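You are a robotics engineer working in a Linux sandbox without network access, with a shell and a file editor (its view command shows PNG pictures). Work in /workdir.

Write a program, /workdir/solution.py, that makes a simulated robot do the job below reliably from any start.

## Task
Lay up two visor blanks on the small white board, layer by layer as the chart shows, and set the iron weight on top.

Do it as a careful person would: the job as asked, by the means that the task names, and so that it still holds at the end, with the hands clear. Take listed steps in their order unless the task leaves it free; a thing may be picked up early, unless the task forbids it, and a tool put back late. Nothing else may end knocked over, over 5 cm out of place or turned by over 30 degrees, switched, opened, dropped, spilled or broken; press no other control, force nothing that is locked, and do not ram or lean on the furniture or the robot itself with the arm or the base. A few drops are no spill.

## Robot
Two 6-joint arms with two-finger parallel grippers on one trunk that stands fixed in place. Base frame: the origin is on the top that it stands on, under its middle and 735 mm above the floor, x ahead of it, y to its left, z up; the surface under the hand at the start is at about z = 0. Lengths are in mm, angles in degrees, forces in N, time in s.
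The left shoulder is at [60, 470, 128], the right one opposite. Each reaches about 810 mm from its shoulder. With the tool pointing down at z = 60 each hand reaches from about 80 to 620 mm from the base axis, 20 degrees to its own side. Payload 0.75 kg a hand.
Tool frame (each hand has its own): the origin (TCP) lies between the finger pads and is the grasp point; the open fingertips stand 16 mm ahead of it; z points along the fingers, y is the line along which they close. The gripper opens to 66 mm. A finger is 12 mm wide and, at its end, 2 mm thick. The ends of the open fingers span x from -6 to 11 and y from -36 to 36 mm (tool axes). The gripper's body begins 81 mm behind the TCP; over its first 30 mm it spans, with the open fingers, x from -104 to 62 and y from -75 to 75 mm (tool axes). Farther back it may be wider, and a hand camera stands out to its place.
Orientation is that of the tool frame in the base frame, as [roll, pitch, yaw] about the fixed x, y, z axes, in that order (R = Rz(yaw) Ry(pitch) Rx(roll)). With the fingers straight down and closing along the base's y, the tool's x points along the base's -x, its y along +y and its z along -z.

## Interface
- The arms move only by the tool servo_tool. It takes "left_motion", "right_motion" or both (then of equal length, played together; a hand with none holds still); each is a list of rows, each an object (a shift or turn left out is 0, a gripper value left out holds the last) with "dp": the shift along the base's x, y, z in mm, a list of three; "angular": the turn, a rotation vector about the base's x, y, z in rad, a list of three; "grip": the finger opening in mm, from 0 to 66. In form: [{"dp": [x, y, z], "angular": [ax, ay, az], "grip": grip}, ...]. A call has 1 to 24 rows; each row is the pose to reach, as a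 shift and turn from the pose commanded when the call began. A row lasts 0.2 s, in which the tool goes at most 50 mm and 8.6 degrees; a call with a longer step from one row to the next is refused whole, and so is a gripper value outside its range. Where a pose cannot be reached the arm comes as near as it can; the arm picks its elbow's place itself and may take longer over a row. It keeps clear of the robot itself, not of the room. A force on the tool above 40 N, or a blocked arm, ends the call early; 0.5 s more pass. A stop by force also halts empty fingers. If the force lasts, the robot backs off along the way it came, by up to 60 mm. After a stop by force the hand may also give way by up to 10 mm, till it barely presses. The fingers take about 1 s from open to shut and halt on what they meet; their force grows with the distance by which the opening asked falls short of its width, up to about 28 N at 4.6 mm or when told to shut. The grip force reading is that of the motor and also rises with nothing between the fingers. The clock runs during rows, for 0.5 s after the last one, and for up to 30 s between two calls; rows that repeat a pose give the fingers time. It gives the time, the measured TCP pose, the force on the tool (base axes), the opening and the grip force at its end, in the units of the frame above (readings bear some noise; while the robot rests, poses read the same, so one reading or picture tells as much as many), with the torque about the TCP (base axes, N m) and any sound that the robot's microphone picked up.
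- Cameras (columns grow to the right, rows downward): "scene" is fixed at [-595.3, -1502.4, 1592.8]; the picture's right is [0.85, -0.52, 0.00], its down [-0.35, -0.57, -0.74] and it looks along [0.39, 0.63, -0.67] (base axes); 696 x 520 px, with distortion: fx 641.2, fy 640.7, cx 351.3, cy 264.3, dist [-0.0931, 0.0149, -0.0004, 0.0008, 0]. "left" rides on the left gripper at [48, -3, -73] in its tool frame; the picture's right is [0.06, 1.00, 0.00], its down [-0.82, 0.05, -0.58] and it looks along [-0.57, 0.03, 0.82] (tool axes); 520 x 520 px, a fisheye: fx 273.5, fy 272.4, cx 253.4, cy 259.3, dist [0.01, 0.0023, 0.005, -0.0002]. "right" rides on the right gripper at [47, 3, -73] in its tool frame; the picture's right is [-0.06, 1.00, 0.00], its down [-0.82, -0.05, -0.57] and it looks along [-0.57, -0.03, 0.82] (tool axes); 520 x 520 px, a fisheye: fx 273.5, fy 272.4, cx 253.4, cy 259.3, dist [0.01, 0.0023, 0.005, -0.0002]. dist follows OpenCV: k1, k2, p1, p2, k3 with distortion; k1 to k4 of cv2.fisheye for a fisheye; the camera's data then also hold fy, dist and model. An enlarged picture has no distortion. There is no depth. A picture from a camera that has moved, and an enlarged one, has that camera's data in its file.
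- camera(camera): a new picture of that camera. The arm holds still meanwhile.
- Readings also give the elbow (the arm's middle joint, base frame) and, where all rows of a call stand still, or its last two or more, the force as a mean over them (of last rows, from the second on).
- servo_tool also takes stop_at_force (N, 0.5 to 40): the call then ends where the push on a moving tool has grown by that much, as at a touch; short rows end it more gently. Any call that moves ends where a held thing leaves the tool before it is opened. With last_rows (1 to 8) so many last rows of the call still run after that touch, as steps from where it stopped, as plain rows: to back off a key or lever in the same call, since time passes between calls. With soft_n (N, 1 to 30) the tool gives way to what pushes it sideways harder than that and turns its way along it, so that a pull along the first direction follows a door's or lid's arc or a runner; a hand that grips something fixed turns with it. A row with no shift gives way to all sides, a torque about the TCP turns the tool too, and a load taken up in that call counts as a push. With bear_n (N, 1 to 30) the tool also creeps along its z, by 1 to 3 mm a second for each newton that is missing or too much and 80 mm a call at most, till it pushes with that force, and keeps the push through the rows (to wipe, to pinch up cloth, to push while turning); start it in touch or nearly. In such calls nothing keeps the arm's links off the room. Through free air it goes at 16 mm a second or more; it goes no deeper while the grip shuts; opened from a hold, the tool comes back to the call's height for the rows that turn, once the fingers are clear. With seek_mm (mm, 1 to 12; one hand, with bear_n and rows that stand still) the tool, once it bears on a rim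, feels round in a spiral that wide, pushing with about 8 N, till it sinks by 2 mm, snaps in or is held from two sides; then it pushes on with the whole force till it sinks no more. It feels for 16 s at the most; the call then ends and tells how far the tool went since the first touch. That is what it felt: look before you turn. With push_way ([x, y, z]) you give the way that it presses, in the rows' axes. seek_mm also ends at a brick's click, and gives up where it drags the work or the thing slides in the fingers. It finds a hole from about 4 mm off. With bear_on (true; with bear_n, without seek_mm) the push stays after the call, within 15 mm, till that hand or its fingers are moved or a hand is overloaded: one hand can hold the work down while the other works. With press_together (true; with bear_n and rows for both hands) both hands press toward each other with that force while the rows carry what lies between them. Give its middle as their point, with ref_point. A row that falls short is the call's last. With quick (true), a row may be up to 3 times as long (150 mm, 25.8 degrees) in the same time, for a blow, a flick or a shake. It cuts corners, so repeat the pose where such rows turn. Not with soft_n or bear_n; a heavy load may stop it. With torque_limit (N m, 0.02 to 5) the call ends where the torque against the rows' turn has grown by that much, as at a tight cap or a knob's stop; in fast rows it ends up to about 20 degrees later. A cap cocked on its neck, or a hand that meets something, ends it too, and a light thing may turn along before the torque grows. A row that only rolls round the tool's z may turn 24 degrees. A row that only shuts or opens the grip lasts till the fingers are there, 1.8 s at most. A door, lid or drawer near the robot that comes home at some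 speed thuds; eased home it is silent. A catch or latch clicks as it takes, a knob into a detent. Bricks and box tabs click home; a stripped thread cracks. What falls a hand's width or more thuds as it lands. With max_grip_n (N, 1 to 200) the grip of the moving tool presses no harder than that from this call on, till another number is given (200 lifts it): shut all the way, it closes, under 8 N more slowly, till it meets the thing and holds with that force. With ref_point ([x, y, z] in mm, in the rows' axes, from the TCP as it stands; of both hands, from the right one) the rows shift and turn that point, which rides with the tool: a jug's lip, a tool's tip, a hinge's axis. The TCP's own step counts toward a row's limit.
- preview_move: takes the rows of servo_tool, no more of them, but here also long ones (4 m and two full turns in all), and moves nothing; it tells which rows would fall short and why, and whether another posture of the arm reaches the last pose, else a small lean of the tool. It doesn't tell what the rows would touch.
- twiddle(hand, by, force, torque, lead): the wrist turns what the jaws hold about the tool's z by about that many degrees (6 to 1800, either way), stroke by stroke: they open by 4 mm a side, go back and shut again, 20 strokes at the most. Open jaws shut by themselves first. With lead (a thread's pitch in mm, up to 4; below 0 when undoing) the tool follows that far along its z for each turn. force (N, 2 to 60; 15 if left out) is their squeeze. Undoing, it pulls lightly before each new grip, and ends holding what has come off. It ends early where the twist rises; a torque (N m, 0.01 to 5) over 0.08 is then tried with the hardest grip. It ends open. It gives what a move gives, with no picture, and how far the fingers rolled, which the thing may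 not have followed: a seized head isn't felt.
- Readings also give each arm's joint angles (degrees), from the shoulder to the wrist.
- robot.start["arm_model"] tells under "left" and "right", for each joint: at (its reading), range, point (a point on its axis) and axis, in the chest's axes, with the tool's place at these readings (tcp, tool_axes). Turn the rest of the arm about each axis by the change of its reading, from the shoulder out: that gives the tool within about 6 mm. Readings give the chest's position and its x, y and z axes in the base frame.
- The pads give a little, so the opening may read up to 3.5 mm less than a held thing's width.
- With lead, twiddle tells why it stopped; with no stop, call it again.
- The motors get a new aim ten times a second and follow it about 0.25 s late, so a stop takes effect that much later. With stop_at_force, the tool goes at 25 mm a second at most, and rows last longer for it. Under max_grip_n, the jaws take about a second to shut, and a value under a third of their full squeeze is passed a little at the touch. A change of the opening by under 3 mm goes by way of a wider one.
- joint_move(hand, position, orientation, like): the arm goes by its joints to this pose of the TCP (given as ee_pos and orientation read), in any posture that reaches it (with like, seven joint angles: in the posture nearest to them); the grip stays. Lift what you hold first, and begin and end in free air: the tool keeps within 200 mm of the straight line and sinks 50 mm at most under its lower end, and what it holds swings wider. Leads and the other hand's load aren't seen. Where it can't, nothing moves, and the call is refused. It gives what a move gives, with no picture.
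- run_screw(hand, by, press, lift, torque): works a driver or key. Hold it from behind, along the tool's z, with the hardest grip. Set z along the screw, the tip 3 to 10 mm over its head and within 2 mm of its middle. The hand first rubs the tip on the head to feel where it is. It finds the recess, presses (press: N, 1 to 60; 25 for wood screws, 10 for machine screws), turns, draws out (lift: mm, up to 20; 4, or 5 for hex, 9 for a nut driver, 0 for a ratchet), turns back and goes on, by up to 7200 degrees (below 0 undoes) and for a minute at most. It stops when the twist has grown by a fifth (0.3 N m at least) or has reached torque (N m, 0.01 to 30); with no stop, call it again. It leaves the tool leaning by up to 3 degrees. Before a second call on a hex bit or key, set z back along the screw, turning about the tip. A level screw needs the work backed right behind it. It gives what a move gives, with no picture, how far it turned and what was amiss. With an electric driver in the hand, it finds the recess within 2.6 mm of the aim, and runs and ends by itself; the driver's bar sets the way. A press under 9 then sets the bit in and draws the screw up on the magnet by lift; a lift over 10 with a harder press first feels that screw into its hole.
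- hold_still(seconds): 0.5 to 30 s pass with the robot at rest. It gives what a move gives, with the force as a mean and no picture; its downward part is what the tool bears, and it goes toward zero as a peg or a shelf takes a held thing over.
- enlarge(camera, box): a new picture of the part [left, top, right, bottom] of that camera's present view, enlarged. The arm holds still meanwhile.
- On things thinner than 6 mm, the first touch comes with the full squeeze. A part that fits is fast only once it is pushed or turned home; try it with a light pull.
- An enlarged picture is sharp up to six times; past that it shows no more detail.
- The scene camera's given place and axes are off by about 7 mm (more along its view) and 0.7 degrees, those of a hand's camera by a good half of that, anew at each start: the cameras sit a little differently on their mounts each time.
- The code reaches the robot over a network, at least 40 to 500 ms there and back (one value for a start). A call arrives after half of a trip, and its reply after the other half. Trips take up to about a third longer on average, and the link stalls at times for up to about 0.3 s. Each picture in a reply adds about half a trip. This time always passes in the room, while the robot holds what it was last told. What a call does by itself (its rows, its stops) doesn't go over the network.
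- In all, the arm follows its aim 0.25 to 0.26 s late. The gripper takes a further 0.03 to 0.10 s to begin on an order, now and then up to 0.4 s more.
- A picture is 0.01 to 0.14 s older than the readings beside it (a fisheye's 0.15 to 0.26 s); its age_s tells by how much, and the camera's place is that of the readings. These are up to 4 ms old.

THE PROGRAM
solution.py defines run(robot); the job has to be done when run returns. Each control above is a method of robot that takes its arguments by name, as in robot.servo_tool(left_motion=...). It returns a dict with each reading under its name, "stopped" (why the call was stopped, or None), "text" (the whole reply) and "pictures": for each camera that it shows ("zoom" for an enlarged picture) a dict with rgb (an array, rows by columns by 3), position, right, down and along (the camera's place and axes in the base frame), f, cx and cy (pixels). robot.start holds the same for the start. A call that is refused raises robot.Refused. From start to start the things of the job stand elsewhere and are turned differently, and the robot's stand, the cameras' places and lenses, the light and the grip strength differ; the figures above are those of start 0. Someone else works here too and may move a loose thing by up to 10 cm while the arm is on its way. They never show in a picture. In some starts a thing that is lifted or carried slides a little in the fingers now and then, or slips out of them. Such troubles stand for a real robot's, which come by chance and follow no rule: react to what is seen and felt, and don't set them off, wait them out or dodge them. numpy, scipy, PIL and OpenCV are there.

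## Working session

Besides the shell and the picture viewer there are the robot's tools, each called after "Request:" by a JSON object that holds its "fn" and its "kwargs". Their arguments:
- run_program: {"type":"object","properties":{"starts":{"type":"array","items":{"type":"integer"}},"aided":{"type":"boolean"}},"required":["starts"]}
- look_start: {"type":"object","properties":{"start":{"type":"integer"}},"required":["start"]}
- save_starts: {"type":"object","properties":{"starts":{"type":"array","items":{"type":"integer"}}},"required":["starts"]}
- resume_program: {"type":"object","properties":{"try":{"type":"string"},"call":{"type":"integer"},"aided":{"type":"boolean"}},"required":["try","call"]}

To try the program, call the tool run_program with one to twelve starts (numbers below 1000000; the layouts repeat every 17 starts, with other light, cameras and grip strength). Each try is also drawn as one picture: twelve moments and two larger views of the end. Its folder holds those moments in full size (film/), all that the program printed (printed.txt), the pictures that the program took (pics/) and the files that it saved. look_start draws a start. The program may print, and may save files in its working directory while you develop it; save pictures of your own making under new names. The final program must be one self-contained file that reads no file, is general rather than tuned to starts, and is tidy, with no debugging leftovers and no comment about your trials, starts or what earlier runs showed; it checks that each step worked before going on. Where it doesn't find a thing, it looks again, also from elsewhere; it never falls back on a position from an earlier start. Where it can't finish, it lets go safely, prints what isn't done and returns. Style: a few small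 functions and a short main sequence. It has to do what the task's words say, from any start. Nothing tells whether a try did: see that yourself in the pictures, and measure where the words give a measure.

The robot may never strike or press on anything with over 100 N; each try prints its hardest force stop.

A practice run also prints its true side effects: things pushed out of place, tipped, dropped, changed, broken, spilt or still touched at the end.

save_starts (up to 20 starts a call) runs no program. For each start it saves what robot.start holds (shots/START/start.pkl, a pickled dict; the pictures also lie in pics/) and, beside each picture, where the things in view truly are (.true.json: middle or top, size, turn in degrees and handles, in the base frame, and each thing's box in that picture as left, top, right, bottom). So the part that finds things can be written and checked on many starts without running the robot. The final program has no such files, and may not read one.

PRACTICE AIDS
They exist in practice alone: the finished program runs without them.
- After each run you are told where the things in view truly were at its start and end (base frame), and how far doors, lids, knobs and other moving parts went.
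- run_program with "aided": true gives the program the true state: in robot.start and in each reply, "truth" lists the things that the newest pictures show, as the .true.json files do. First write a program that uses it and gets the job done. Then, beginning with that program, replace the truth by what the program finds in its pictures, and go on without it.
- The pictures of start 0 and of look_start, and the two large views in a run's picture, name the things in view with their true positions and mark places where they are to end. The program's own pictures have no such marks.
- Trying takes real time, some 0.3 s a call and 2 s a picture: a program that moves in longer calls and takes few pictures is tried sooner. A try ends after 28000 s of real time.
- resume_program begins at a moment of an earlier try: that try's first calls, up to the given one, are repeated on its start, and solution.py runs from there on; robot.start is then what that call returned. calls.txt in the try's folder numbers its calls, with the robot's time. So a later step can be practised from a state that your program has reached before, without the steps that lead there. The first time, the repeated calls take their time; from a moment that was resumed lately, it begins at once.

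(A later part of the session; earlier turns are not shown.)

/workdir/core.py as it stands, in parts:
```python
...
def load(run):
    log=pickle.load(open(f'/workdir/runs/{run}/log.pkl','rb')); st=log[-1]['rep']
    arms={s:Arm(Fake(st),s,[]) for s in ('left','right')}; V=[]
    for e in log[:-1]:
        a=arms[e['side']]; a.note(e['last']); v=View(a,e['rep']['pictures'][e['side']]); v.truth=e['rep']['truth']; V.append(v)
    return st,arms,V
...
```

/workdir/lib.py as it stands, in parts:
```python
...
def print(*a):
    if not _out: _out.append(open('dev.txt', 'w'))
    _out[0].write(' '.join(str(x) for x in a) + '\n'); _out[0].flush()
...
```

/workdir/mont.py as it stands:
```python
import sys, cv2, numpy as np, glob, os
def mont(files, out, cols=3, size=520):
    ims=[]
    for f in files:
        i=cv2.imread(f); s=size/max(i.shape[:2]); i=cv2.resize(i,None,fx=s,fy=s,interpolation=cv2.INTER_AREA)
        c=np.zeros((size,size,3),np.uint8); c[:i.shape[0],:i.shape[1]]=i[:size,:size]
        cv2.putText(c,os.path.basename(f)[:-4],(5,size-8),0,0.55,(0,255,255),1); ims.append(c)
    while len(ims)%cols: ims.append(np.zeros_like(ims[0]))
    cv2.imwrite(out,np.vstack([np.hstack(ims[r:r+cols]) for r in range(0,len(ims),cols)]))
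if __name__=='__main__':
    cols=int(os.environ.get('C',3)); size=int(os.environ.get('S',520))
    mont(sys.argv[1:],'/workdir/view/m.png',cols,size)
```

```bash
cd /workdir && cat src/30_see.py src/40_survey.py
```

```text
# ---------------------------------------------------------------- seeing

# one open finger as the hand camera sees it: its back, the two corners of its tip, its gripping face
FINGER = np.array([[16.1, 49.4, -22.0], [8.4, 33.1, 16.0], [-1.9, 33.1, 16.0], [-22.1, 38.3, -45.0]])
# colour cues, from the logarithms of red, green and blue
CUES = {"white": lambda *rgb: np.min(rgb, 0), "iron": lambda *rgb: -np.max(rgb, 0) - 0.4 * np.ptp(rgb, axis=0),
        "tan": lambda r, g, b: g - b, "blue": lambda r, g, b: b - r, "red": lambda r, g, b: r - 2 * g + b}


def camera_pose(picture):
    pose = shift(*picture["position"])
    pose[:3, :3] = Rotation.from_matrix(np.c_[picture["right"], picture["down"], picture["along"]]).as_matrix()
    return pose


class View:
    """A hand camera's picture with the joint readings that belong to it."""

    def __init__(self, arm, picture):
        self.arm, self.lens, self.reading, self.width = arm, picture, arm.reading.copy(), arm.width
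        self.colours, self.cues = np.log(cv2.GaussianBlur(picture["rgb"].astype(np.float32), (0, 0), 0.8) + 4), {}

    @property
    def pose(self):
        return self.arm.tool(self.reading + self.arm.offset) @ self.arm.mount

    def project(self, points, camera=None):
        x, y, z = apply(inverse(self.pose if camera is None else camera), points).T
        radial = np.hypot(x, y) + 1e-9
        angle = np.arctan2(radial, z)
        scale = angle * np.polyval([*self.lens["dist"][3::-1], 1], np.minimum(angle, 1.5) ** 2) / radial
        return np.stack([self.lens["f"] * scale * x + self.lens["cx"], self.lens["fy"] * scale * y + self.lens["cy"]], -1)

    def across(self, points, along, outward, camera=None):
        """Where points on an edge show, and the unit direction there that crosses the edge outward."""
        pixels = self.project(points, camera)
        normal = (self.project(points + along, camera) - pixels) @ [[0, -1], [1, 0]]
        normal *= np.sign(np.sum((self.project(points + outward, camera) - pixels) * normal, 1))[:, None]
        return pixels, normal / (norm(normal, axis=1)[:, None] + 1e-12)

    def misfit(self, points, pixels, normal, camera=None):
        return np.sum((self.project(points, camera) - pixels) * normal, 1)

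    def hidden(self):
        """Where the fingers, the hand or the rim of the lens are in the way."""
        lens = self.lens
        rim, fingers = np.ones(lens["rgb"].shape[:2], np.uint8), np.zeros(lens["rgb"].shape[:2], np.uint8)
        cv2.circle(rim, (int(lens["cx"]), int(lens["cy"])), int(1.06 * lens["f"]), 0, -1)
        rim[int(lens["cy"] + 0.6 * lens["f"]):] = 1
        for side in (1, -1):
            shape = (FINGER - [0, (OPEN - self.width) / 2, 0]) * [1, side, 1]
            edge = self.project(np.vstack([np.linspace(a, b, 6) for a, b in zip(shape, shape[1:])]), self.arm.mount)
            beyond = lens["cx"] + 400 * side
            cv2.fillPoly(fingers, [np.vstack([[beyond, edge[0, 1]], edge, [edge[-1, 0], 600], [beyond, 600]]).astype(np.int32)], 1)
        return rim | cv2.dilate(fingers, np.ones((11, 11), np.uint8))

    def cue(self, name):
        """A colour cue, counted from the grey of the table, NaN where it is hidden."""
        if name not in self.cues:
            colours = np.where(self.hidden()[..., None], np.nan, self.colours)
            sample = colours[::8, ::8].reshape(-1, 3)
            sample = sample[np.isfinite(sample[:, 0])]
            grey = np.argsort(np.ptp(sample, axis=1))[:len(sample) // 3]
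            self.cues[name] = CUES[name](*(colours - np.median(sample[grey], 0)).transpose(2, 0, 1)).astype(np.float32)
        return self.cues[name]


def from_above(views, cue, x, y, height):
    """A cue on a level grid, blended from the pictures; the near and steep ones count most."""
    total = weights = 0
    points = np.stack([x, y, np.full(x.shape, height)], -1)
    for view in views:
        pixels = view.project(points.reshape(-1, 3)).astype(np.float32).reshape(*x.shape, 2)
        values = cv2.remap(view.cue(cue), pixels, None, cv2.INTER_LINEAR, borderValue=np.nan)
        ray = view.pose[:3, 3] - points
        weight = np.isfinite(values) * ray[..., 2].clip(0) ** 6 / norm(ray, axis=-1) ** 8
        total, weights = total + weight * np.nan_to_num(values), weights + weight
    return total / np.where(weights > 0, weights, np.nan)


def search(views, like, reach, yaws=range(0, 180, 5), cell=4.0):
    """Places within reach of a thing where the pictures show its outline, the best first."""
    body = like.parts[0]
    points, ways = body.rim(np.arange(0.5, 28) / 28 * len(body.corners))
    probes = np.vstack([points - 8 * ways, points + 8 * ways, points[7:14] * [1, 0, 1]]) - [0, 0, (body.high - body.low) / 2]
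    border, cells = int(norm(probes, axis=1).max() / cell) + 2, 2 * int(reach / cell) + 1
    axis = (np.arange(cells + 2 * border) - (cells // 2 + border)) * cell
    x, y = np.meshgrid(like.place[0] + axis, like.place[1] + axis, indexing="ij")
    level = functools.cache(lambda k: from_above(views, like.cue, x, y, k * cell).astype(np.float32))
    scores = []
    for yaw in yaws:
        spots = np.round(apply(like.put(0, 0, yaw).pose, probes) / cell).astype(int) + [border, border, 0]
        inner, outer, middle = np.split(np.array([level(k)[i:i + cells, j:j + cells] for i, j, k in spots]), [28, 56])
        sides = np.nan_to_num(np.clip((inner - outer) / like.step, -1, 1), nan=0.35).reshape(4, -1, cells, cells).mean(1)
        if like.kind == "chart":                # only a strip along its foot is sought
            sides = sides[[0, 2, 3]]
        if like.kind == "sheath":               # two pads in a row have its outline, but a gap between them
            sides[0] = np.fmin(sides[0], 1.6 - (np.fmax.reduce(middle) - np.fmin.reduce(middle)) / like.step)
        scores.append((sides.mean(0) + sides.min(0)) / 2)
    best, found = cv2.blur(np.max(scores, 0), (3, 3)), []
    while best.max() > 0.5:
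        i, j = np.unravel_index(best.argmax(), best.shape)
        found.append(like.put(x[i + border, 0], y[0, j + border], yaws[np.argmax([score[i, j] for score in scores])]))
        found[-1].score = best.max()
        cv2.circle(best, (int(j), int(i)), int(0.8 * np.ptp(body.corners, axis=0).min() / cell), 0, -1)
    return found


def edges(image, pixels, across, span, least):
    """From each pixel, look across the outline for the place where the image steps down."""
    offsets = np.arange(-span - 2, span + 2.1, 0.5)
    line = pixels[:, None] + offsets[:, None] * across[:, None]
    values = map_coordinates(image, [line[..., 1], line[..., 0]], order=1, cval=np.nan)
    steps = np.nan_to_num(values[:, :-4] - values[:, 4:])
    best = np.argmax(steps * (1 - 0.4 * (offsets[2:-2] / span) ** 2), 1).clip(1, steps.shape[1] - 2)
    before, peak, after = (steps[np.arange(len(pixels)), best + d] for d in (-1, 0, 1))
    fine = np.clip((before - after) / np.minimum(before - 2 * peak + after, -1e-6), -2, 2) / 4
    clear = np.isfinite(values[:, len(offsets) // 2])
    return pixels + (offsets[best + 2] + fine)[:, None] * across, clear, clear & (peak > least)


def trace(view, thing, slack=0.4):
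    """Fit a thing's outline to the picture's edges; slack is how far its slope may be off, in degrees.

    Returns the fitted thing, the matches (own point, pixel, direction) and the share of the outline that fits."""
    image, camera, change = view.cue(thing.cue), view.pose, np.zeros(6)
    spread = np.array([20, 20, 3 * slack, slack, slack, 10])
    for span in (12, 8, 4, 3):
        fitted = Thing(thing.kind, thing.pose @ twist(change))
        points, ways = fitted.outline(camera[:3, 3])
        outward = ways @ fitted.pose[:3, :3].T
        pixels, normal = view.across(apply(fitted.pose, points), np.cross(fitted.pose[:3, 2], outward), outward)
        pixels, clear, good = edges(image, pixels, normal, span, 0.25 * thing.step)
        points, pixels, normal = points[good], pixels[good], normal[good]
        fit = least_squares(lambda c: np.r_[view.misfit(apply(thing.pose @ twist(c), points), pixels, normal, camera), c / spread],
                            change, loss="cauchy", f_scale=max(span / 4, 0.8), x_scale=spread, xtol=1e-4)
        change = fit.x
    fits = np.abs(fit.fun[:-6]) < 1.5
    return Thing(thing.kind, thing.pose @ twist(change)), (points[fits], pixels[fits], normal[fits]), fits.sum() / max(clear.sum(), 20)


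def fit_mount(arm, views):
    """Find where the camera really sits on the hand, from the open fingers in the mean of many pictures."""
    image, view = -np.log(np.mean([np.exp(view.colours.max(2)) for view in views], 0)), views[0]
    ends = [(shape[i], shape[i + 1], side) for side in (1, -1) for shape in [FINGER * [1, side, 1]] for i in range(3)]
    points = np.vstack([np.linspace(a, b, 14)[2:-2] for a, b, _ in ends])
    along = np.repeat([(b - a) / norm(b - a) for a, b, _ in ends], 10, axis=0)
    outward = 0.05 * (points - np.repeat([[5, 43 * side, -5] for _, _, side in ends], 10, axis=0))
    change = np.zeros(3)
    for span in (40, 25, 12, 5, 3):
        pixels, normal = view.across(points, along, outward, shift(*change) @ arm.mount)
        pixels, _, good = edges(image, pixels, normal, span, 0.1)
        fit = least_squares(lambda c: np.r_[view.misfit(points, pixels, normal, shift(*c) @ arm.mount)[good], c / 5],
                            change, loss="cauchy", f_scale=max(span / 5, 0.8))
        change = fit.x
    arm.mount = shift(*change) @ arm.mount
    return view, (points[good], pixels[good], normal[good])


# ---------------------------------------------------------------- the survey

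NEEDED = {"white board": 1, "sheath": 4, "fibre pad": 4, "blue plate": 1, "red plate": 1, "iron weight": 1, "chart": 1}
CRISP = ("white board", "sheath", "blue plate", "red plate")    # their edges are sharp enough to calibrate on
# where the left hand looks (the right one at the mirror image): x, y, z, distance, spin, lean
SIGHTS = [(400, 250, 0, 390, 30, 0), (400, 430, 0, 390, -30, 0), (190, 470, 0, 370, 10, 0), (170, 250, 0, 390, 60, 0),
          (230, 70, 0, 400, -30, 15), (250, -60, 0, 420, 20, 30), (560, 60, 100, 400, 0, 60), (410, 0, 0, 360, 40, 25)]


def candidates(views, kind, middle, reach):
    """Whatever looks like this kind of thing in the pictures and lies clear of the robot, the likeliest first."""
    if kind == "chart":
        return search(views, Thing(kind, shift(*middle) @ turn("x", 63)), reach, range(-130, -49, 3), 8.0)
    like = Thing(kind, shift(*middle, 5 * (kind == "sheath")))
    return [thing for thing in search(views, like, reach, [0] if kind == "iron weight" else range(0, 180, 5))
            if thing.place[0] > 30 and all(fixed.distance(thing.place) > 15 for fixed in views[0].arm.room if fixed.cue is None)]


def steep(view, thing):
    return norm(thing.place - view.pose[:3, 3]) < 1.6 * view.pose[2, 3]


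def gather(views):
    """The crisp things that the pictures show one by one, each with its sightings (view, matched edges)."""
    seen = {}
    for view, kind in itertools.product(views, CRISP):
        for rough in candidates([view], kind, apply(view.pose, [0, -170, 250])[:2], 300):
            same = [thing for thing in seen if thing.kind == kind and norm(thing.place - rough.place) < 65]
            if same:
                rough = rough.put(*rough.place[:2], same[0].yaw + wrap(rough.yaw - same[0].yaw, 180))
            fitted, matches, share = trace(view, rough, 8 if kind == "sheath" else 4)
            if share > 0.65 and steep(view, rough):
                seen.setdefault(same[0] if same else rough, []).append((view, matches))
    return seen


def sightings(views, thing):
    traced = [(view, *trace(view, thing, 3 if thing.kind == "sheath" else 0.7)) for view in views if steep(view, thing)]
    return [(view, matches) for view, fitted, matches, share in traced if share > 0.65]


def adjust(arms, seen, fingers):
    """Fit the joint offsets, the camera mounts and the things' poses to all sightings; returns the share that fits."""
    starts = [(arm.offset, arm.mount) for arm in arms], [thing.pose for thing in seen]
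    spread = np.concatenate([[1.2, 1.2, 1.2, 4, 1.2, 4, 4, 4, 4, 0.3, 0.3, 0.3]] * len(arms)
                            + [[99, 99, 5, 9, 9, 99] if thing.kind == "sheath" else [99, 99, 0, 0, 0, 99] for thing in seen])

    def misfit(free):
        values = np.zeros(len(spread))
        values[spread > 0] = free
        values = iter(values.reshape(-1, 6))
        for arm, (offset, mount) in zip(arms, starts[0]):
            arm.offset, arm.mount = offset + next(values), mount @ twist(next(values))
        for thing, pose in zip(seen, starts[1]):
            thing.pose = pose @ twist(next(values))
        return np.concatenate([view.misfit(apply(thing.pose, points), *rest) for thing in seen for view, (points, *rest) in seen[thing]]
                              + [view.misfit(*matches, view.arm.mount) for view, matches in fingers] + [free / spread[spread > 0]])

    free = np.zeros(np.sum(spread > 0))
    for loss, scale in (("soft_l1", 4), ("cauchy", 1)):
        free = least_squares(misfit, free, loss=loss, f_scale=scale, ftol=1e-3).x
    return np.mean(np.abs(misfit(free)) < 2)


def photograph(arms, sights):
    """Let one arm after the other look at its sights, and park it."""
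    views = []
    for arm in arms:
        arm.other.park()
        views += [arm.look_at(np.array(sight[:3], float), *sight[3:]) for sight in sights(arm)]
    arms[-1].park()
    return [view for view in views if view]


def close_sights(arm, things):
    """Near views, from different sides, of the things that this arm can calibrate itself on."""
    sights = []
    for thing in things:
        if thing.kind == "white board":
            sights += [(*thing.place, 250, arm.sign * spin, lean, arm.sign * way) for spin, lean, way in ((70, 30, 70), (-70, 30, -70), (0, 0, 0))]
        elif thing.place[1] * arm.sign < 0:
            sights.append((*thing.place, 200, 80 * (-1) ** len(sights), 25, 130 * (-1) ** (len(sights) // 2)))
    return sights


def survey(arms, room):
    """Find all things, and learn from them how far the joints and cameras are off their readings."""
    for dx, dy in ((0, 0), (-50, 80), (50, -80)):
        room[:] = [fixed for fixed in room if fixed.cue is None] + [Thing("unseen", shift())]
        views = photograph(arms, lambda arm: [(x + dx, -arm.sign * (y + dy), z, far, arm.sign * spin, lean) for x, y, z, far, spin, lean in SIGHTS])
        room.pop()
        fingers = [fit_mount(arm, [view for view in views if view.arm is arm]) for arm in arms]
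        adjust(arms, gather(views), fingers)
        things = [thing for kind, count in NEEDED.items() for thing in candidates(views, kind, (350, 0), 620)[:count]]
        if len(things) < sum(NEEDED.values()):
            continue
        room += things
        room[0].pose[1, 3] = max(room[0].place[1], max(thing.place[1] for thing in things) + 220)
        crisp = [thing for thing in things if thing.kind in CRISP]
        views += photograph(arms[::-1], lambda arm: close_sights(arm, crisp))
        seen = {thing: sightings(views, thing) for thing in crisp}
        if adjust(arms, seen, fingers) > 0.85 and all(seen.values()):
            return
    raise Trouble("not all things were found")


def set_up(robot):
    """The two arms, and the room that they know of before they have looked."""
    room = []
    arms = [Arm(robot, side, room) for side in ("left", "right")]
    arms[0].other, arms[1].other = arms[::-1]
    room += [Thing("wall", shift(y=arms[0].shoulder[1] + 115)), Thing("wall", shift(x=740) @ turn("z", -90)), Thing("post", shift())]
    room += [Thing("arm base", shift(*arm.shoulder[:2])) for arm in arms]
    return arms, room
```

```bash
cd /workdir && cat src/50_plan.py dev.py exp.py core.py build.py t9.py
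```

```text
# ---------------------------------------------------------------- planning

class Grip:
    """A way to hold a thing: the fingertips' place on it, the way they lean, and the hand's spin, in its frame."""

    def __init__(self, cost, tip, way, spin, leans, width):
        self.cost, self.tip, self.way, self.spin, self.leans, self.width = cost, tip, way, spin, leans, width

    def pose(self, frame, lean, ahead=0.0, up=0.0, opened=0.0):
        """The tool pose; with the fingers opened, it is the lower one that is at the place."""
        attitude = tipped(self.way, lean) @ downward(self.spin)
        lower = shift(-3, np.sign(attitude[2, 1]) * opened / 2, -16)
        return frame @ shift(*self.tip) @ shift(*turn("z", self.way)[:2, 0] * ahead, up) @ attitude @ lower


def grips(kind):
    """All ways to hold this kind of thing, the handiest first."""
    if kind == "sheath":                        # by its raised edge, which is on the +y side of its frame
        found = [Grip(abs(x) / 4 + abs(skew) / 3 + abs(wrap(skew - heading([42, -x]))) / 6, (x, 41, 3), skew - 90, skew - 90 + flip, (45, 52, 38), 30)
                 for x in range(-60, 61, 20) for skew in range(-75, 76, 15) for flip in (90, -90)
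                 if abs(skew) <= 45 or skew * x <= -3600]
    else:
        x, z, way, width = {"fibre pad": (0, 2, 0, OPEN), "blue plate": (90, 6, 90, 30), "red plate": (58, 11, 90, 36), "iron weight": (0, 24, 0, 56)}[kind]
        found = [Grip(abs(lean) / 2, (x, 0, z + abs(lean) / 10), way, way + flip, (lean,), width)
                 for lean in (0, 10, -10, 20, -20, 30, -30, 40, -40) for flip in (0, 180)]
    return sorted(found, key=lambda grip: grip.cost)


def pick_path(kind, grip, frame, lean):
    if kind == "sheath":
        return [grip.pose(frame, lean, *step) for step in ((-26, 60, 30), (-26, 0, 30), (0, 0, 30), (1, 10), (16, 57), (26, 120))]
    return [grip.pose(frame, lean, up=up) for up in (80, 0, 80)]


def place_path(kind, grip, frame, lean):
    if kind == "sheath":                        # it comes down like a lid, about its free edge
        free = np.max((KINDS[kind][2][0].corners - grip.tip[:2]) @ turn("z", grip.way)[:2, 0])
        hang = np.radians(98 - lean)
        arc = [(free * (1 - np.cos(angle)), free * np.sin(angle) + extra)
               for angle, extra in ((hang, 35), (hang, 0), (0.6 * hang, 0), (16 / free, 0))]
        return [grip.pose(frame, lean, *step) for step in arc + [(arc[-1][0], 14, 16), (-26, 4, 16), (-36, 70, 16)]]
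    return [grip.pose(frame, lean, up=up) for up in (60, 0, 80)]


def pick_frames(thing):
    if thing.kind == "sheath":
        return [shift(z=-thing.place[2]) @ thing.frame @ turn("z", 0 if thing.pose[2, 1] > 0 else 180)]
    return alike(thing.kind, thing.frame)


def alike(kind, frame):
    """The frames in which a thing lies just the same."""
    return [frame @ turn("z", angle) for angle in range(0, 360, 30 if kind == "iron weight" else 180)]


def best_end(arm, path, kind, grip, frames):
    """The cheapest frame and lean for one end of a move, with their cost."""
    choices = [(arm.rate(path(kind, grip, frame, lean), grip.width, True) + abs(lean - grip.leans[0]) / 2, frame, lean)
               for frame in frames for lean in grip.leans]
    return min(choices, key=lambda choice: choice[0])


def plan(arms, things, goal):
    """The cheapest way to bring one of these things to the goal: thing, arm, grip, and frame and lean to pick it."""
    lowest, best = np.inf, None
    for grip, thing, arm in itertools.product(grips(things[0].kind), things, arms):
        if grip.cost < lowest:
            with set_aside(thing, arm.room):
                cost, frame, lean = best_end(arm, pick_path, thing.kind, grip, pick_frames(thing))
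                if cost + grip.cost < lowest:
                    cost += grip.cost + best_end(arm, place_path, thing.kind, grip, alike(thing.kind, goal))[0]
                    if cost < lowest:
                        lowest, best = cost, (thing, arm, grip, frame, lean)
    plan.cost = lowest
    return best


@contextlib.contextmanager
def set_aside(thing, room):
    """For a while the thing does not count as an obstacle."""
    room.remove(thing)
    try:
        yield
    finally:
        room.append(thing)


# the chart, from the bottom up: kind, place along the board, turn on it, and the height that the layer adds
BLANK = [("sheath", 0, 0, 2), ("fibre pad", -32, 90, 0), ("fibre pad", 32, 90, 13), ("sheath", 0, 0, 2)]
LAYERS = BLANK + [("blue plate", 0, 0, 2)] + BLANK + [("red plate", 0, 0, 6), ("iron weight", 0, 0, 0)]


def goal_of(board, index):
    _, along, angle, _ = LAYERS[index]
    return board.frame @ shift(along, 0, board.parts[0].high + sum(layer[3] for layer in LAYERS[:index])) @ turn("z", angle)


# ======== development harness ========
import pickle, time, traceback
np.set_printoptions(precision=1, suppress=True, linewidth=200)
_out = []
def log(*a):
    if not _out: _out.append(open('dev.txt', 'w'))
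    _out[0].write(' '.join(str(x) for x in a) + '\n'); _out[0].flush()
class Recorder:
    def __init__(s, robot):
        s.robot, s.start, s.Refused, s.calls, s.truth = robot, robot.start, robot.Refused, [], robot.start.get('truth')
    def __getattr__(s, name):
        def call(**kw):
            rep = getattr(s.robot, name)(**kw)
            small = dict(rep, pictures={k: {a: b for a, b in p.items() if a != 'rgb'} for k, p in (rep.get('pictures') or {}).items()})
            s.calls.append(dict(name=name, kw=kw, rep=small, aims=[a.aim.copy() for a in s.__dict__.get('arms', [])]))
            if rep.get('truth'): s.truth = rep['truth']
            if rep.get('stopped') or 'out of reach' in rep['text'] or 'leant' in rep['text']: log('   !! call', len(s.calls), rep.get('stopped'), rep['text'][:300])
            return rep
        return call
    def save(s, **more):
        pickle.dump(dict(start=s.start, calls=s.calls, **more), open('rec.pkl', 'wb'))
NAMES={'white board':'small white board','sheath':'sheath piece','fibre pad':'fibre pad','blue plate':'blue parting plate','red plate':'red press plate','iron weight':'iron weight','chart':'layer chart'}
def true_things(truth):
    out=[]
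    for t in truth:
        k={v:k for k,v in NAMES.items()}.get(t['name'])
        if k is None: continue
        if k in('sheath','fibre pad'):
            C=np.array(t.get('own_corners',t['corners'])); c=C.mean(0)
            a=(C[1]-C[0]+C[2]-C[3])/2; b=(C[2]-C[1]+C[3]-C[0])/2
            if norm(a)<norm(b): a,b=b,a
            a/=norm(a); n=np.cross(a,b); n*=np.sign(n[2])/norm(n)
            P=shift(*(c-n*(1 if k=='sheath' else 3))); P[:3,:3]=np.c_[a,np.cross(n,a),n]
        elif k=='chart': P=shift(*t['centre'][:2])@turn('z',t['yaw'])@shift(0,-96)@turn('x',63.2)
        else: P=shift(*t['centre'][:2],t['foot_top_z'][0])@turn('z',t['yaw'])
        out.append(Thing(k,P))
    return out
def compare(things, truth):
    T = true_things(truth); out = []
    for t in things:
        c = [u for u in T if u.kind == t.kind]
        if c:
            u = min(c, key=lambda u: norm(u.place - t.place))
            out.append('%s %s %.1f' % (t.kind[:6], t.place - u.place, wrap(t.yaw - u.yaw, 180)))
    return ' | '.join(out)
def setup(robot):
    arms, room = set_up(robot); robot.arms = arms
    return arms, room
def freeze(arms, room, **more):
    return dict(arms=[{k: v for k, v in a.__dict__.items() if k not in ('robot', 'room', 'other')} for a in arms], room=[(t.kind, t.pose) for t in room], **more)
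def thaw(robot, state):
    room = [Thing(k, p) for k, p in state['room']]; arms = [Arm.__new__(Arm) for _ in range(2)]
    for a, d, o in zip(arms, state['arms'], arms[::-1]): a.__dict__.update(d, robot=robot, room=room, other=o)
    robot.arms = arms
    return arms, room
def zoom(robot, view, P, half=50):
    u, v = np.clip(view.project(np.array([P], float))[0], half, 520 - half)
    return robot.enlarge(camera=view.arm.side, box=[int(u - half), int(v - half), int(u + half), int(v + half)])
def show(robot, name='sheath', near=None):
    for t in robot.truth:
        if name in t['name'] and (near is None or norm(np.subtract(t['centre'][:2], near[:2])) < 110):
            log('   TRUTH', t['name'], t['centre'], t.get('own_corners', t.get('corners', t.get('yaw'))), t.get('top_z'), t.get('lies_open', t.get('tilt')))
def run(robot):
    robot = Recorder(robot); (L, R), room = thaw(robot, STATE)
    try:
        sheet = min((t for t in room if t.kind == 'sheath'), key=lambda t: t.place[0] + t.place[1])
        board = [t for t in room if t.kind == 'white board'][0]
        E = max((apply(sheet.pose, [0, s * 50, 1]) for s in (1, -1)), key=lambda p: p[2]); way = heading(sheet.place - E); log('edge', E, way)
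        eye = R.look_at(E + [-30, 0, 10], 300, 0, 65, 15)
        fw = turn('z', way)[:3, 0]; W = 30
        def at(depth, z, w, lean=45):
            O = tipped(way, lean) @ downward(way + 90 * flip)
            return shift(*(E[:2] + depth * fw[:2]), z) @ O @ shift(-3, np.sign(O[2, 1]) * w / 2, -16)
        room.remove(sheet)
        for flip in (1, -1): log(flip, L.joints(at(-12, 3, W)), L.rate([at(-12, 50, W), at(-12, 3, W), at(9, 3, W)], W, True))
        flip = 1 if L.joints(at(-12, 3, W)) is not None else -1
        def st(tag, pose, z=True):
            log(tag, len(robot.calls), 'err', gap(pose, L.pose)[0], np.degrees(gap(pose, L.pose)[1]), 'w', L.width, robot.calls[-1]['rep'].get('left_wrist_force'), robot.calls[-1]['rep'].get('left_grip_force'))
            if z: zoom(robot, eye, apply(L.pose, [0, 0, 40]), 75); show(robot, near=L.pose[:3, 3])
        L.travel(L.joints(at(-12, 60, W)), grip=OPEN); v = L.look()
        f, m, sh = trace(v, sheet); log('trace', sh, compare([f], robot.truth))
        p = at(-12, 12, W); L.glide([p], grip=W); st('low', p, 0); L.settle(p); st('low', p, 0)
        p = at(-12, 3, W); L.glide([p], 4); st('down', p, 0); L.settle(p); st('down', p)
        p = at(9, 3, W); L.glide([p], 4); st('in', p, 0); L.settle(p); st('in', p); L.look()
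        p = at(10, 13, 0); L.glide([p], 1.5, grip=0); L.play([L.aim] * 2, 0); st('shut', p); L.look()
        p = at(25, 60, 0); L.glide([p], 6); st('up', p)
        p = at(35, 130, 0); L.glide([p], 10); st('up2', p); L.look()
        p = at(35, 130, 0, 65); L.glide([p], 15); st('flat', p); L.look()
        L.play([L.aim] * 10); st('wait', p)
    except Exception:
        log(traceback.format_exc())
    robot.save()
import glob as _g
for _f in sorted(_g.glob('/workdir/src/*.py')): exec(compile(open(_f).read(), _f, 'exec'))
import pickle, json
np.set_printoptions(precision=2, suppress=True, linewidth=200)
class Fake:
    def __init__(s, st): s.start = st
def start(s):
    st=pickle.load(open(f'/workdir/shots/{s}/start.pkl','rb'))
    st['truth']=json.load(open(f'/workdir/shots/{s}/pics/000_scene.true.json'))['things']
    return st
def overlay(view, things, sc=1, im=None, col=(0,255,0)):
    if im is None: im=cv2.resize(view.lens['rgb'][:,:,::-1],None,fx=sc,fy=sc,interpolation=cv2.INTER_CUBIC)
    for t in things:
        for p in view.project(apply(t.pose,t.outline(12)[0])): cv2.circle(im,tuple(np.round(((p+.5)*sc-.5)*16).astype(int)),14,col,-1,cv2.LINE_AA,4)
    return im
def grid(ims, cols, size=None, out='/workdir/view/m.png'):
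    if size: ims=[cv2.resize(i,(size,int(size*i.shape[0]/i.shape[1])),interpolation=cv2.INTER_AREA) for i in ims]
    ims=list(ims)+[ims[0]*0]*(-len(ims)%cols)
    cv2.imwrite(out,np.vstack([np.hstack(ims[r:r+cols]) for r in range(0,len(ims),cols)]))
NAMES={'white board':'small white board','sheath':'sheath piece','fibre pad':'fibre pad','blue plate':'blue parting plate','red plate':'red press plate','iron weight':'iron weight','chart':'layer chart'}
def overlay(view, things, sc=1, im=None, col=(0,255,0)):
    if im is None: im=cv2.resize(view.lens['rgb'][:,:,::-1],None,fx=sc,fy=sc,interpolation=cv2.INTER_CUBIC)
    for t in things:
        for p in view.project(apply(t.pose,t.outline(view.pose[:3,3])[0])): cv2.circle(im,tuple(np.round(((p+.5)*sc-.5)*16).astype(int)),14,col,-1,cv2.LINE_AA,4)
    return im
def true_things(truth):
    out=[]
    for t in truth:
        k={v:k for k,v in NAMES.items()}.get(t['name'])
        if k is None: continue
        if k in('sheath','fibre pad'):
            C=np.array(t.get('own_corners',t['corners'])); c=C.mean(0)
            a=(C[1]-C[0]+C[2]-C[3])/2; b=(C[2]-C[1]+C[3]-C[0])/2
            if norm(a)<norm(b): a,b=b,a
            a/=norm(a); n=np.cross(a,b); n*=np.sign(n[2])/norm(n)
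            P=shift(*(c-n*(1 if k=='sheath' else 3))); P[:3,:3]=np.c_[a,np.cross(n,a),n]
        elif k=='chart': P=shift(*t['centre'][:2])@turn('z',t['yaw'])@shift(0,-96)@turn('x',63.2)
        else: P=shift(*t['centre'][:2],t['foot_top_z'][0])@turn('z',t['yaw'])
        out.append(Thing(k,P))
    return out
def load(run):
    log=pickle.load(open(f'/workdir/runs/{run}/log.pkl','rb')); st=log[-1]['rep']
    arms={s:Arm(Fake(st),s,[]) for s in ('left','right')}; V=[]
    for e in log[:-1]:
        a=arms[e['side']]; a.note(e['last']); v=View(a,e['rep']['pictures'][e['side']]); v.truth=e['rep']['truth']; V.append(v)
    return st,arms,V
exec(open('/workdir/dev.py').read().replace('np.set_printoptions','#'))
log=print
def rec(run):
    R=pickle.load(open(f'/workdir/runs/{run}/rec.pkl','rb'))
    files=sorted(_g.glob(f'/workdir/runs/{run}/pics/*.png'),key=lambda f:int(f.split('/')[-1].split('_')[0])); files=[f for f in files if not f.split('/')[-1].startswith('000')]; it=iter(files)
    for c in R['calls']:
        for k,p in c['rep']['pictures'].items(): p['file']=next(it)
    return R
def views_of(R):
    arms,room=setup(Fake(R['start'])); V=[]
    for i,c in enumerate(R['calls']):
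        if c['name']=='camera' and c['kw']['camera']!='scene':
            a=arms[c['kw']['camera']=='right']; p=c['rep']['pictures'][a.side]; p['rgb']=cv2.imread(p['file'])[:,:,::-1]
            v=View(a,p); v.call=i+1; v.truth=c['rep'].get('truth'); V.append(v)
        elif 'left_joint angles' in c['rep']:
            for a in arms: a.note(c['rep'])
    return arms,room,V
import sys, glob, pickle, base64
src=''.join(open(f).read() for f in sorted(glob.glob('/workdir/src/*.py')))
if len(sys.argv)>1 and sys.argv[1]=='final':
    open('/workdir/solution.py','w').write(src); sys.exit()
src+=open('/workdir/dev.py').read()
if len(sys.argv)>1:
    R=pickle.load(open(f'/workdir/runs/{sys.argv[1]}/rec.pkl','rb'))
    st=R['states'][int(sys.argv[2])] if len(sys.argv)>2 else R['state']; print('resume at call',st['call'])
    src+='import base64\nSTATE = pickle.loads(base64.b64decode(%r))\n'%base64.b64encode(pickle.dumps(st))
else: src+='STATE = None\n'
open('/workdir/solution.py','w').write(src+open('/workdir/exp.py').read())
compile(open('/workdir/solution.py').read(),'s','exec')
exec(open('/workdir/core.py').read())
import sys,time
for s in (map(int,sys.argv[1:]) if len(sys.argv)>1 else range(17)):
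    st=start(s); arms,room=set_up(Fake(st)); T=true_things(st['truth']); room+=T
    room[0].pose[1,3]=max(room[0].place[1],max(t.place[1] for t in T)+220)
    for a in arms: a.reading=PARKED.copy()
    board=[t for t in T if t.kind=='white board'][0]; free=list(T); out=[]; t0=time.time()
    for i,(k,*_) in enumerate(LAYERS):
        g=goal_of(board,i); c=[t for t in free if t.kind==k]; p=plan(arms,c,g)
        if p is None: out.append(k[0]+':NONE'); t=c[0]
        else:
            t,a,gr,fr,ln=p
            out.append('%s:%s%d'%(k[0],a.side[0].upper(),plan.cost)+('(%d,%d x%d k%d)'%(t.place[0]>320,t.place[1]>min(u['centre'][1] for u in st['truth'] if 'sheath' in u['name'])+80,gr.tip[0],gr.way+90) if k=='sheath' else '/%d'%ln))
        free.remove(t); t.pose=g
    print(s,board.place[:2].round(),round(board.yaw),' '.join(out),'%.0fs'%(time.time()-t0),flush=True)
```

```bash
cd /workdir && python3 - <<'E'
import json
for s in (3,5,6):
    T=json.load(open(f'shots/{s}/pics/000_scene.true.json'))['things']
    print(s)
    for t in T: print('  ',t['name'],t['centre'],t.get('yaw'),t.get('size'))
print(json.dumps(T[0]), json.dumps([t for t in T if 'sheath' in t['name']][0]))
print(json.dumps([t for t in T if 'pad' in t['name']][0]))
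E
C=3 S=600 python3 mont.py shots/3/pics/000_scene.png shots/5/pics/000_scene.png shots/6/pics/000_scene.png; ls runs
```

```text
3
   sheath piece [255.0, 195.0, 7.0] None None
   sheath piece [255.0, 365.0, 7.0] None None
   sheath piece [395.0, 195.0, 7.0] None None
   sheath piece [395.0, 365.0, 7.0] None None
   fibre pad [430.0, 60.0, 7.0] None None
   fibre pad [430.0, -35.0, 7.0] None None
   fibre pad [430.0, -130.0, 7.0] None None
   fibre pad [405.0, -226.0, 7.0] None None
   blue parting plate [130.0, -252.0, 11.0] -55.0 [186.0, 100.0, 22.0]
   red press plate [463.0, -356.0, 13.0] -18.0 [140.0, 100.0, 25.0]
   iron weight [259.0, -508.0, 23.0] -70.0 [62.0, 62.0, 46.0]
   small white board [193.0, -16.0, 8.0] -161.0 [210.0, 150.0, 16.0]
   layer chart [621.0, -24.0, 133.0] -88.0 [420.0, 193.0, 265.0]
5
   sheath piece [255.0, 245.0, 7.0] None None
   sheath piece [255.0, 415.0, 7.0] None None
   sheath piece [395.0, 245.0, 7.0] None None
   sheath piece [395.0, 415.0, 7.0] None None
   fibre pad [430.0, 110.0, 7.0] None None
   fibre pad [430.0, 15.0, 7.0] None None
   fibre pad [430.0, -80.0, 7.0] None None
   fibre pad [405.0, -176.0, 7.0] None None
   blue parting plate [264.0, -187.0, 11.0] -102.0 [186.0, 100.0, 22.0]
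   red press plate [262.0, -453.0, 13.0] 91.0 [140.0, 100.0, 25.0]
   iron weight [142.0, -336.0, 23.0] 93.0 [62.0, 62.0, 46.0]
   small white board [227.0, 31.0, 8.0] -164.0 [210.0, 150.0, 16.0]
   layer chart [593.0, 53.0, 133.0] -93.0 [420.0, 193.0, 265.0]
6
   sheath piece [255.0, 245.0, 7.0] None None
   sheath piece [255.0, 415.0, 7.0] None None
   sheath piece [395.0, 245.0, 7.0] None None
   sheath piece [395.0, 415.0, 7.0] None None
   fibre pad [430.0, 110.0, 7.0] None None
   fibre pad [430.0, 15.0, 7.0] None None
   fibre pad [430.0, -80.0, 7.0] None None
   fibre pad [405.0, -176.0, 7.0] None None
   blue parting plate [85.0, -155.0, 11.0] -6.0 [186.0, 100.0, 22.0]
   red press plate [458.0, -373.0, 13.0] -55.0 [140.0, 100.0, 25.0]
   iron weight [312.0, -361.0, 23.0] 3.0 [62.0, 62.0, 46.0]
   small white board [183.0, 57.0, 8.0] -92.0 [210.0, 150.0, 16.0]
   layer chart [584.0, 115.0, 133.0] -91.0 [420.0, 193.0, 265.0]
{"name": "sheath piece", "centre": [255.0, 245.0, 7.0], "corners": [[207.0, 316.0, 1.0], [206.0, 174.0, 1.0], [305.0, 176.0, 12.0], [305.0, 315.0, 12.0]], "top_z": 12.0, "own_corners": [[305.0, 176.0, 12.0], [305.0, 315.0, 12.0], [207.0, 316.0, 1.0], [206.0, 174.0, 1.0]], "lies_open": 1.0, "box": [256, 306, 327, 363]} {"name": "sheath piece", "centre": [255.0, 245.0, 7.0], "corners": [[207.0, 316.0, 1.0], [206.0, 174.0, 1.0], [305.0, 176.0, 12.0], [305.0, 315.0, 12.0]], "top_z": 12.0, "own_corners": [[305.0, 176.0, 12.0], [305.0, 315.0, 12.0], [207.0, 316.0, 1.0], [206.0, 174.0, 1.0]], "lies_open": 1.0, "box": [256, 306, 327, 363]}
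{"name": "fibre pad", "centre": [430.0, 110.0, 7.0], "corners": [[391.0, 131.0, 3.0], [391.0, 89.0, 3.0], [469.0, 89.0, 3.0], [469.0, 131.0, 3.0]], "top_z": 16.0, "box": [310, 239, 342, 274]}
002_start4
003_start2
004_start2
005_start8
006_start11
006_start5
006_start8
007_start4
008_start0
008_start2
009_start0
009_start2
010_start2
```

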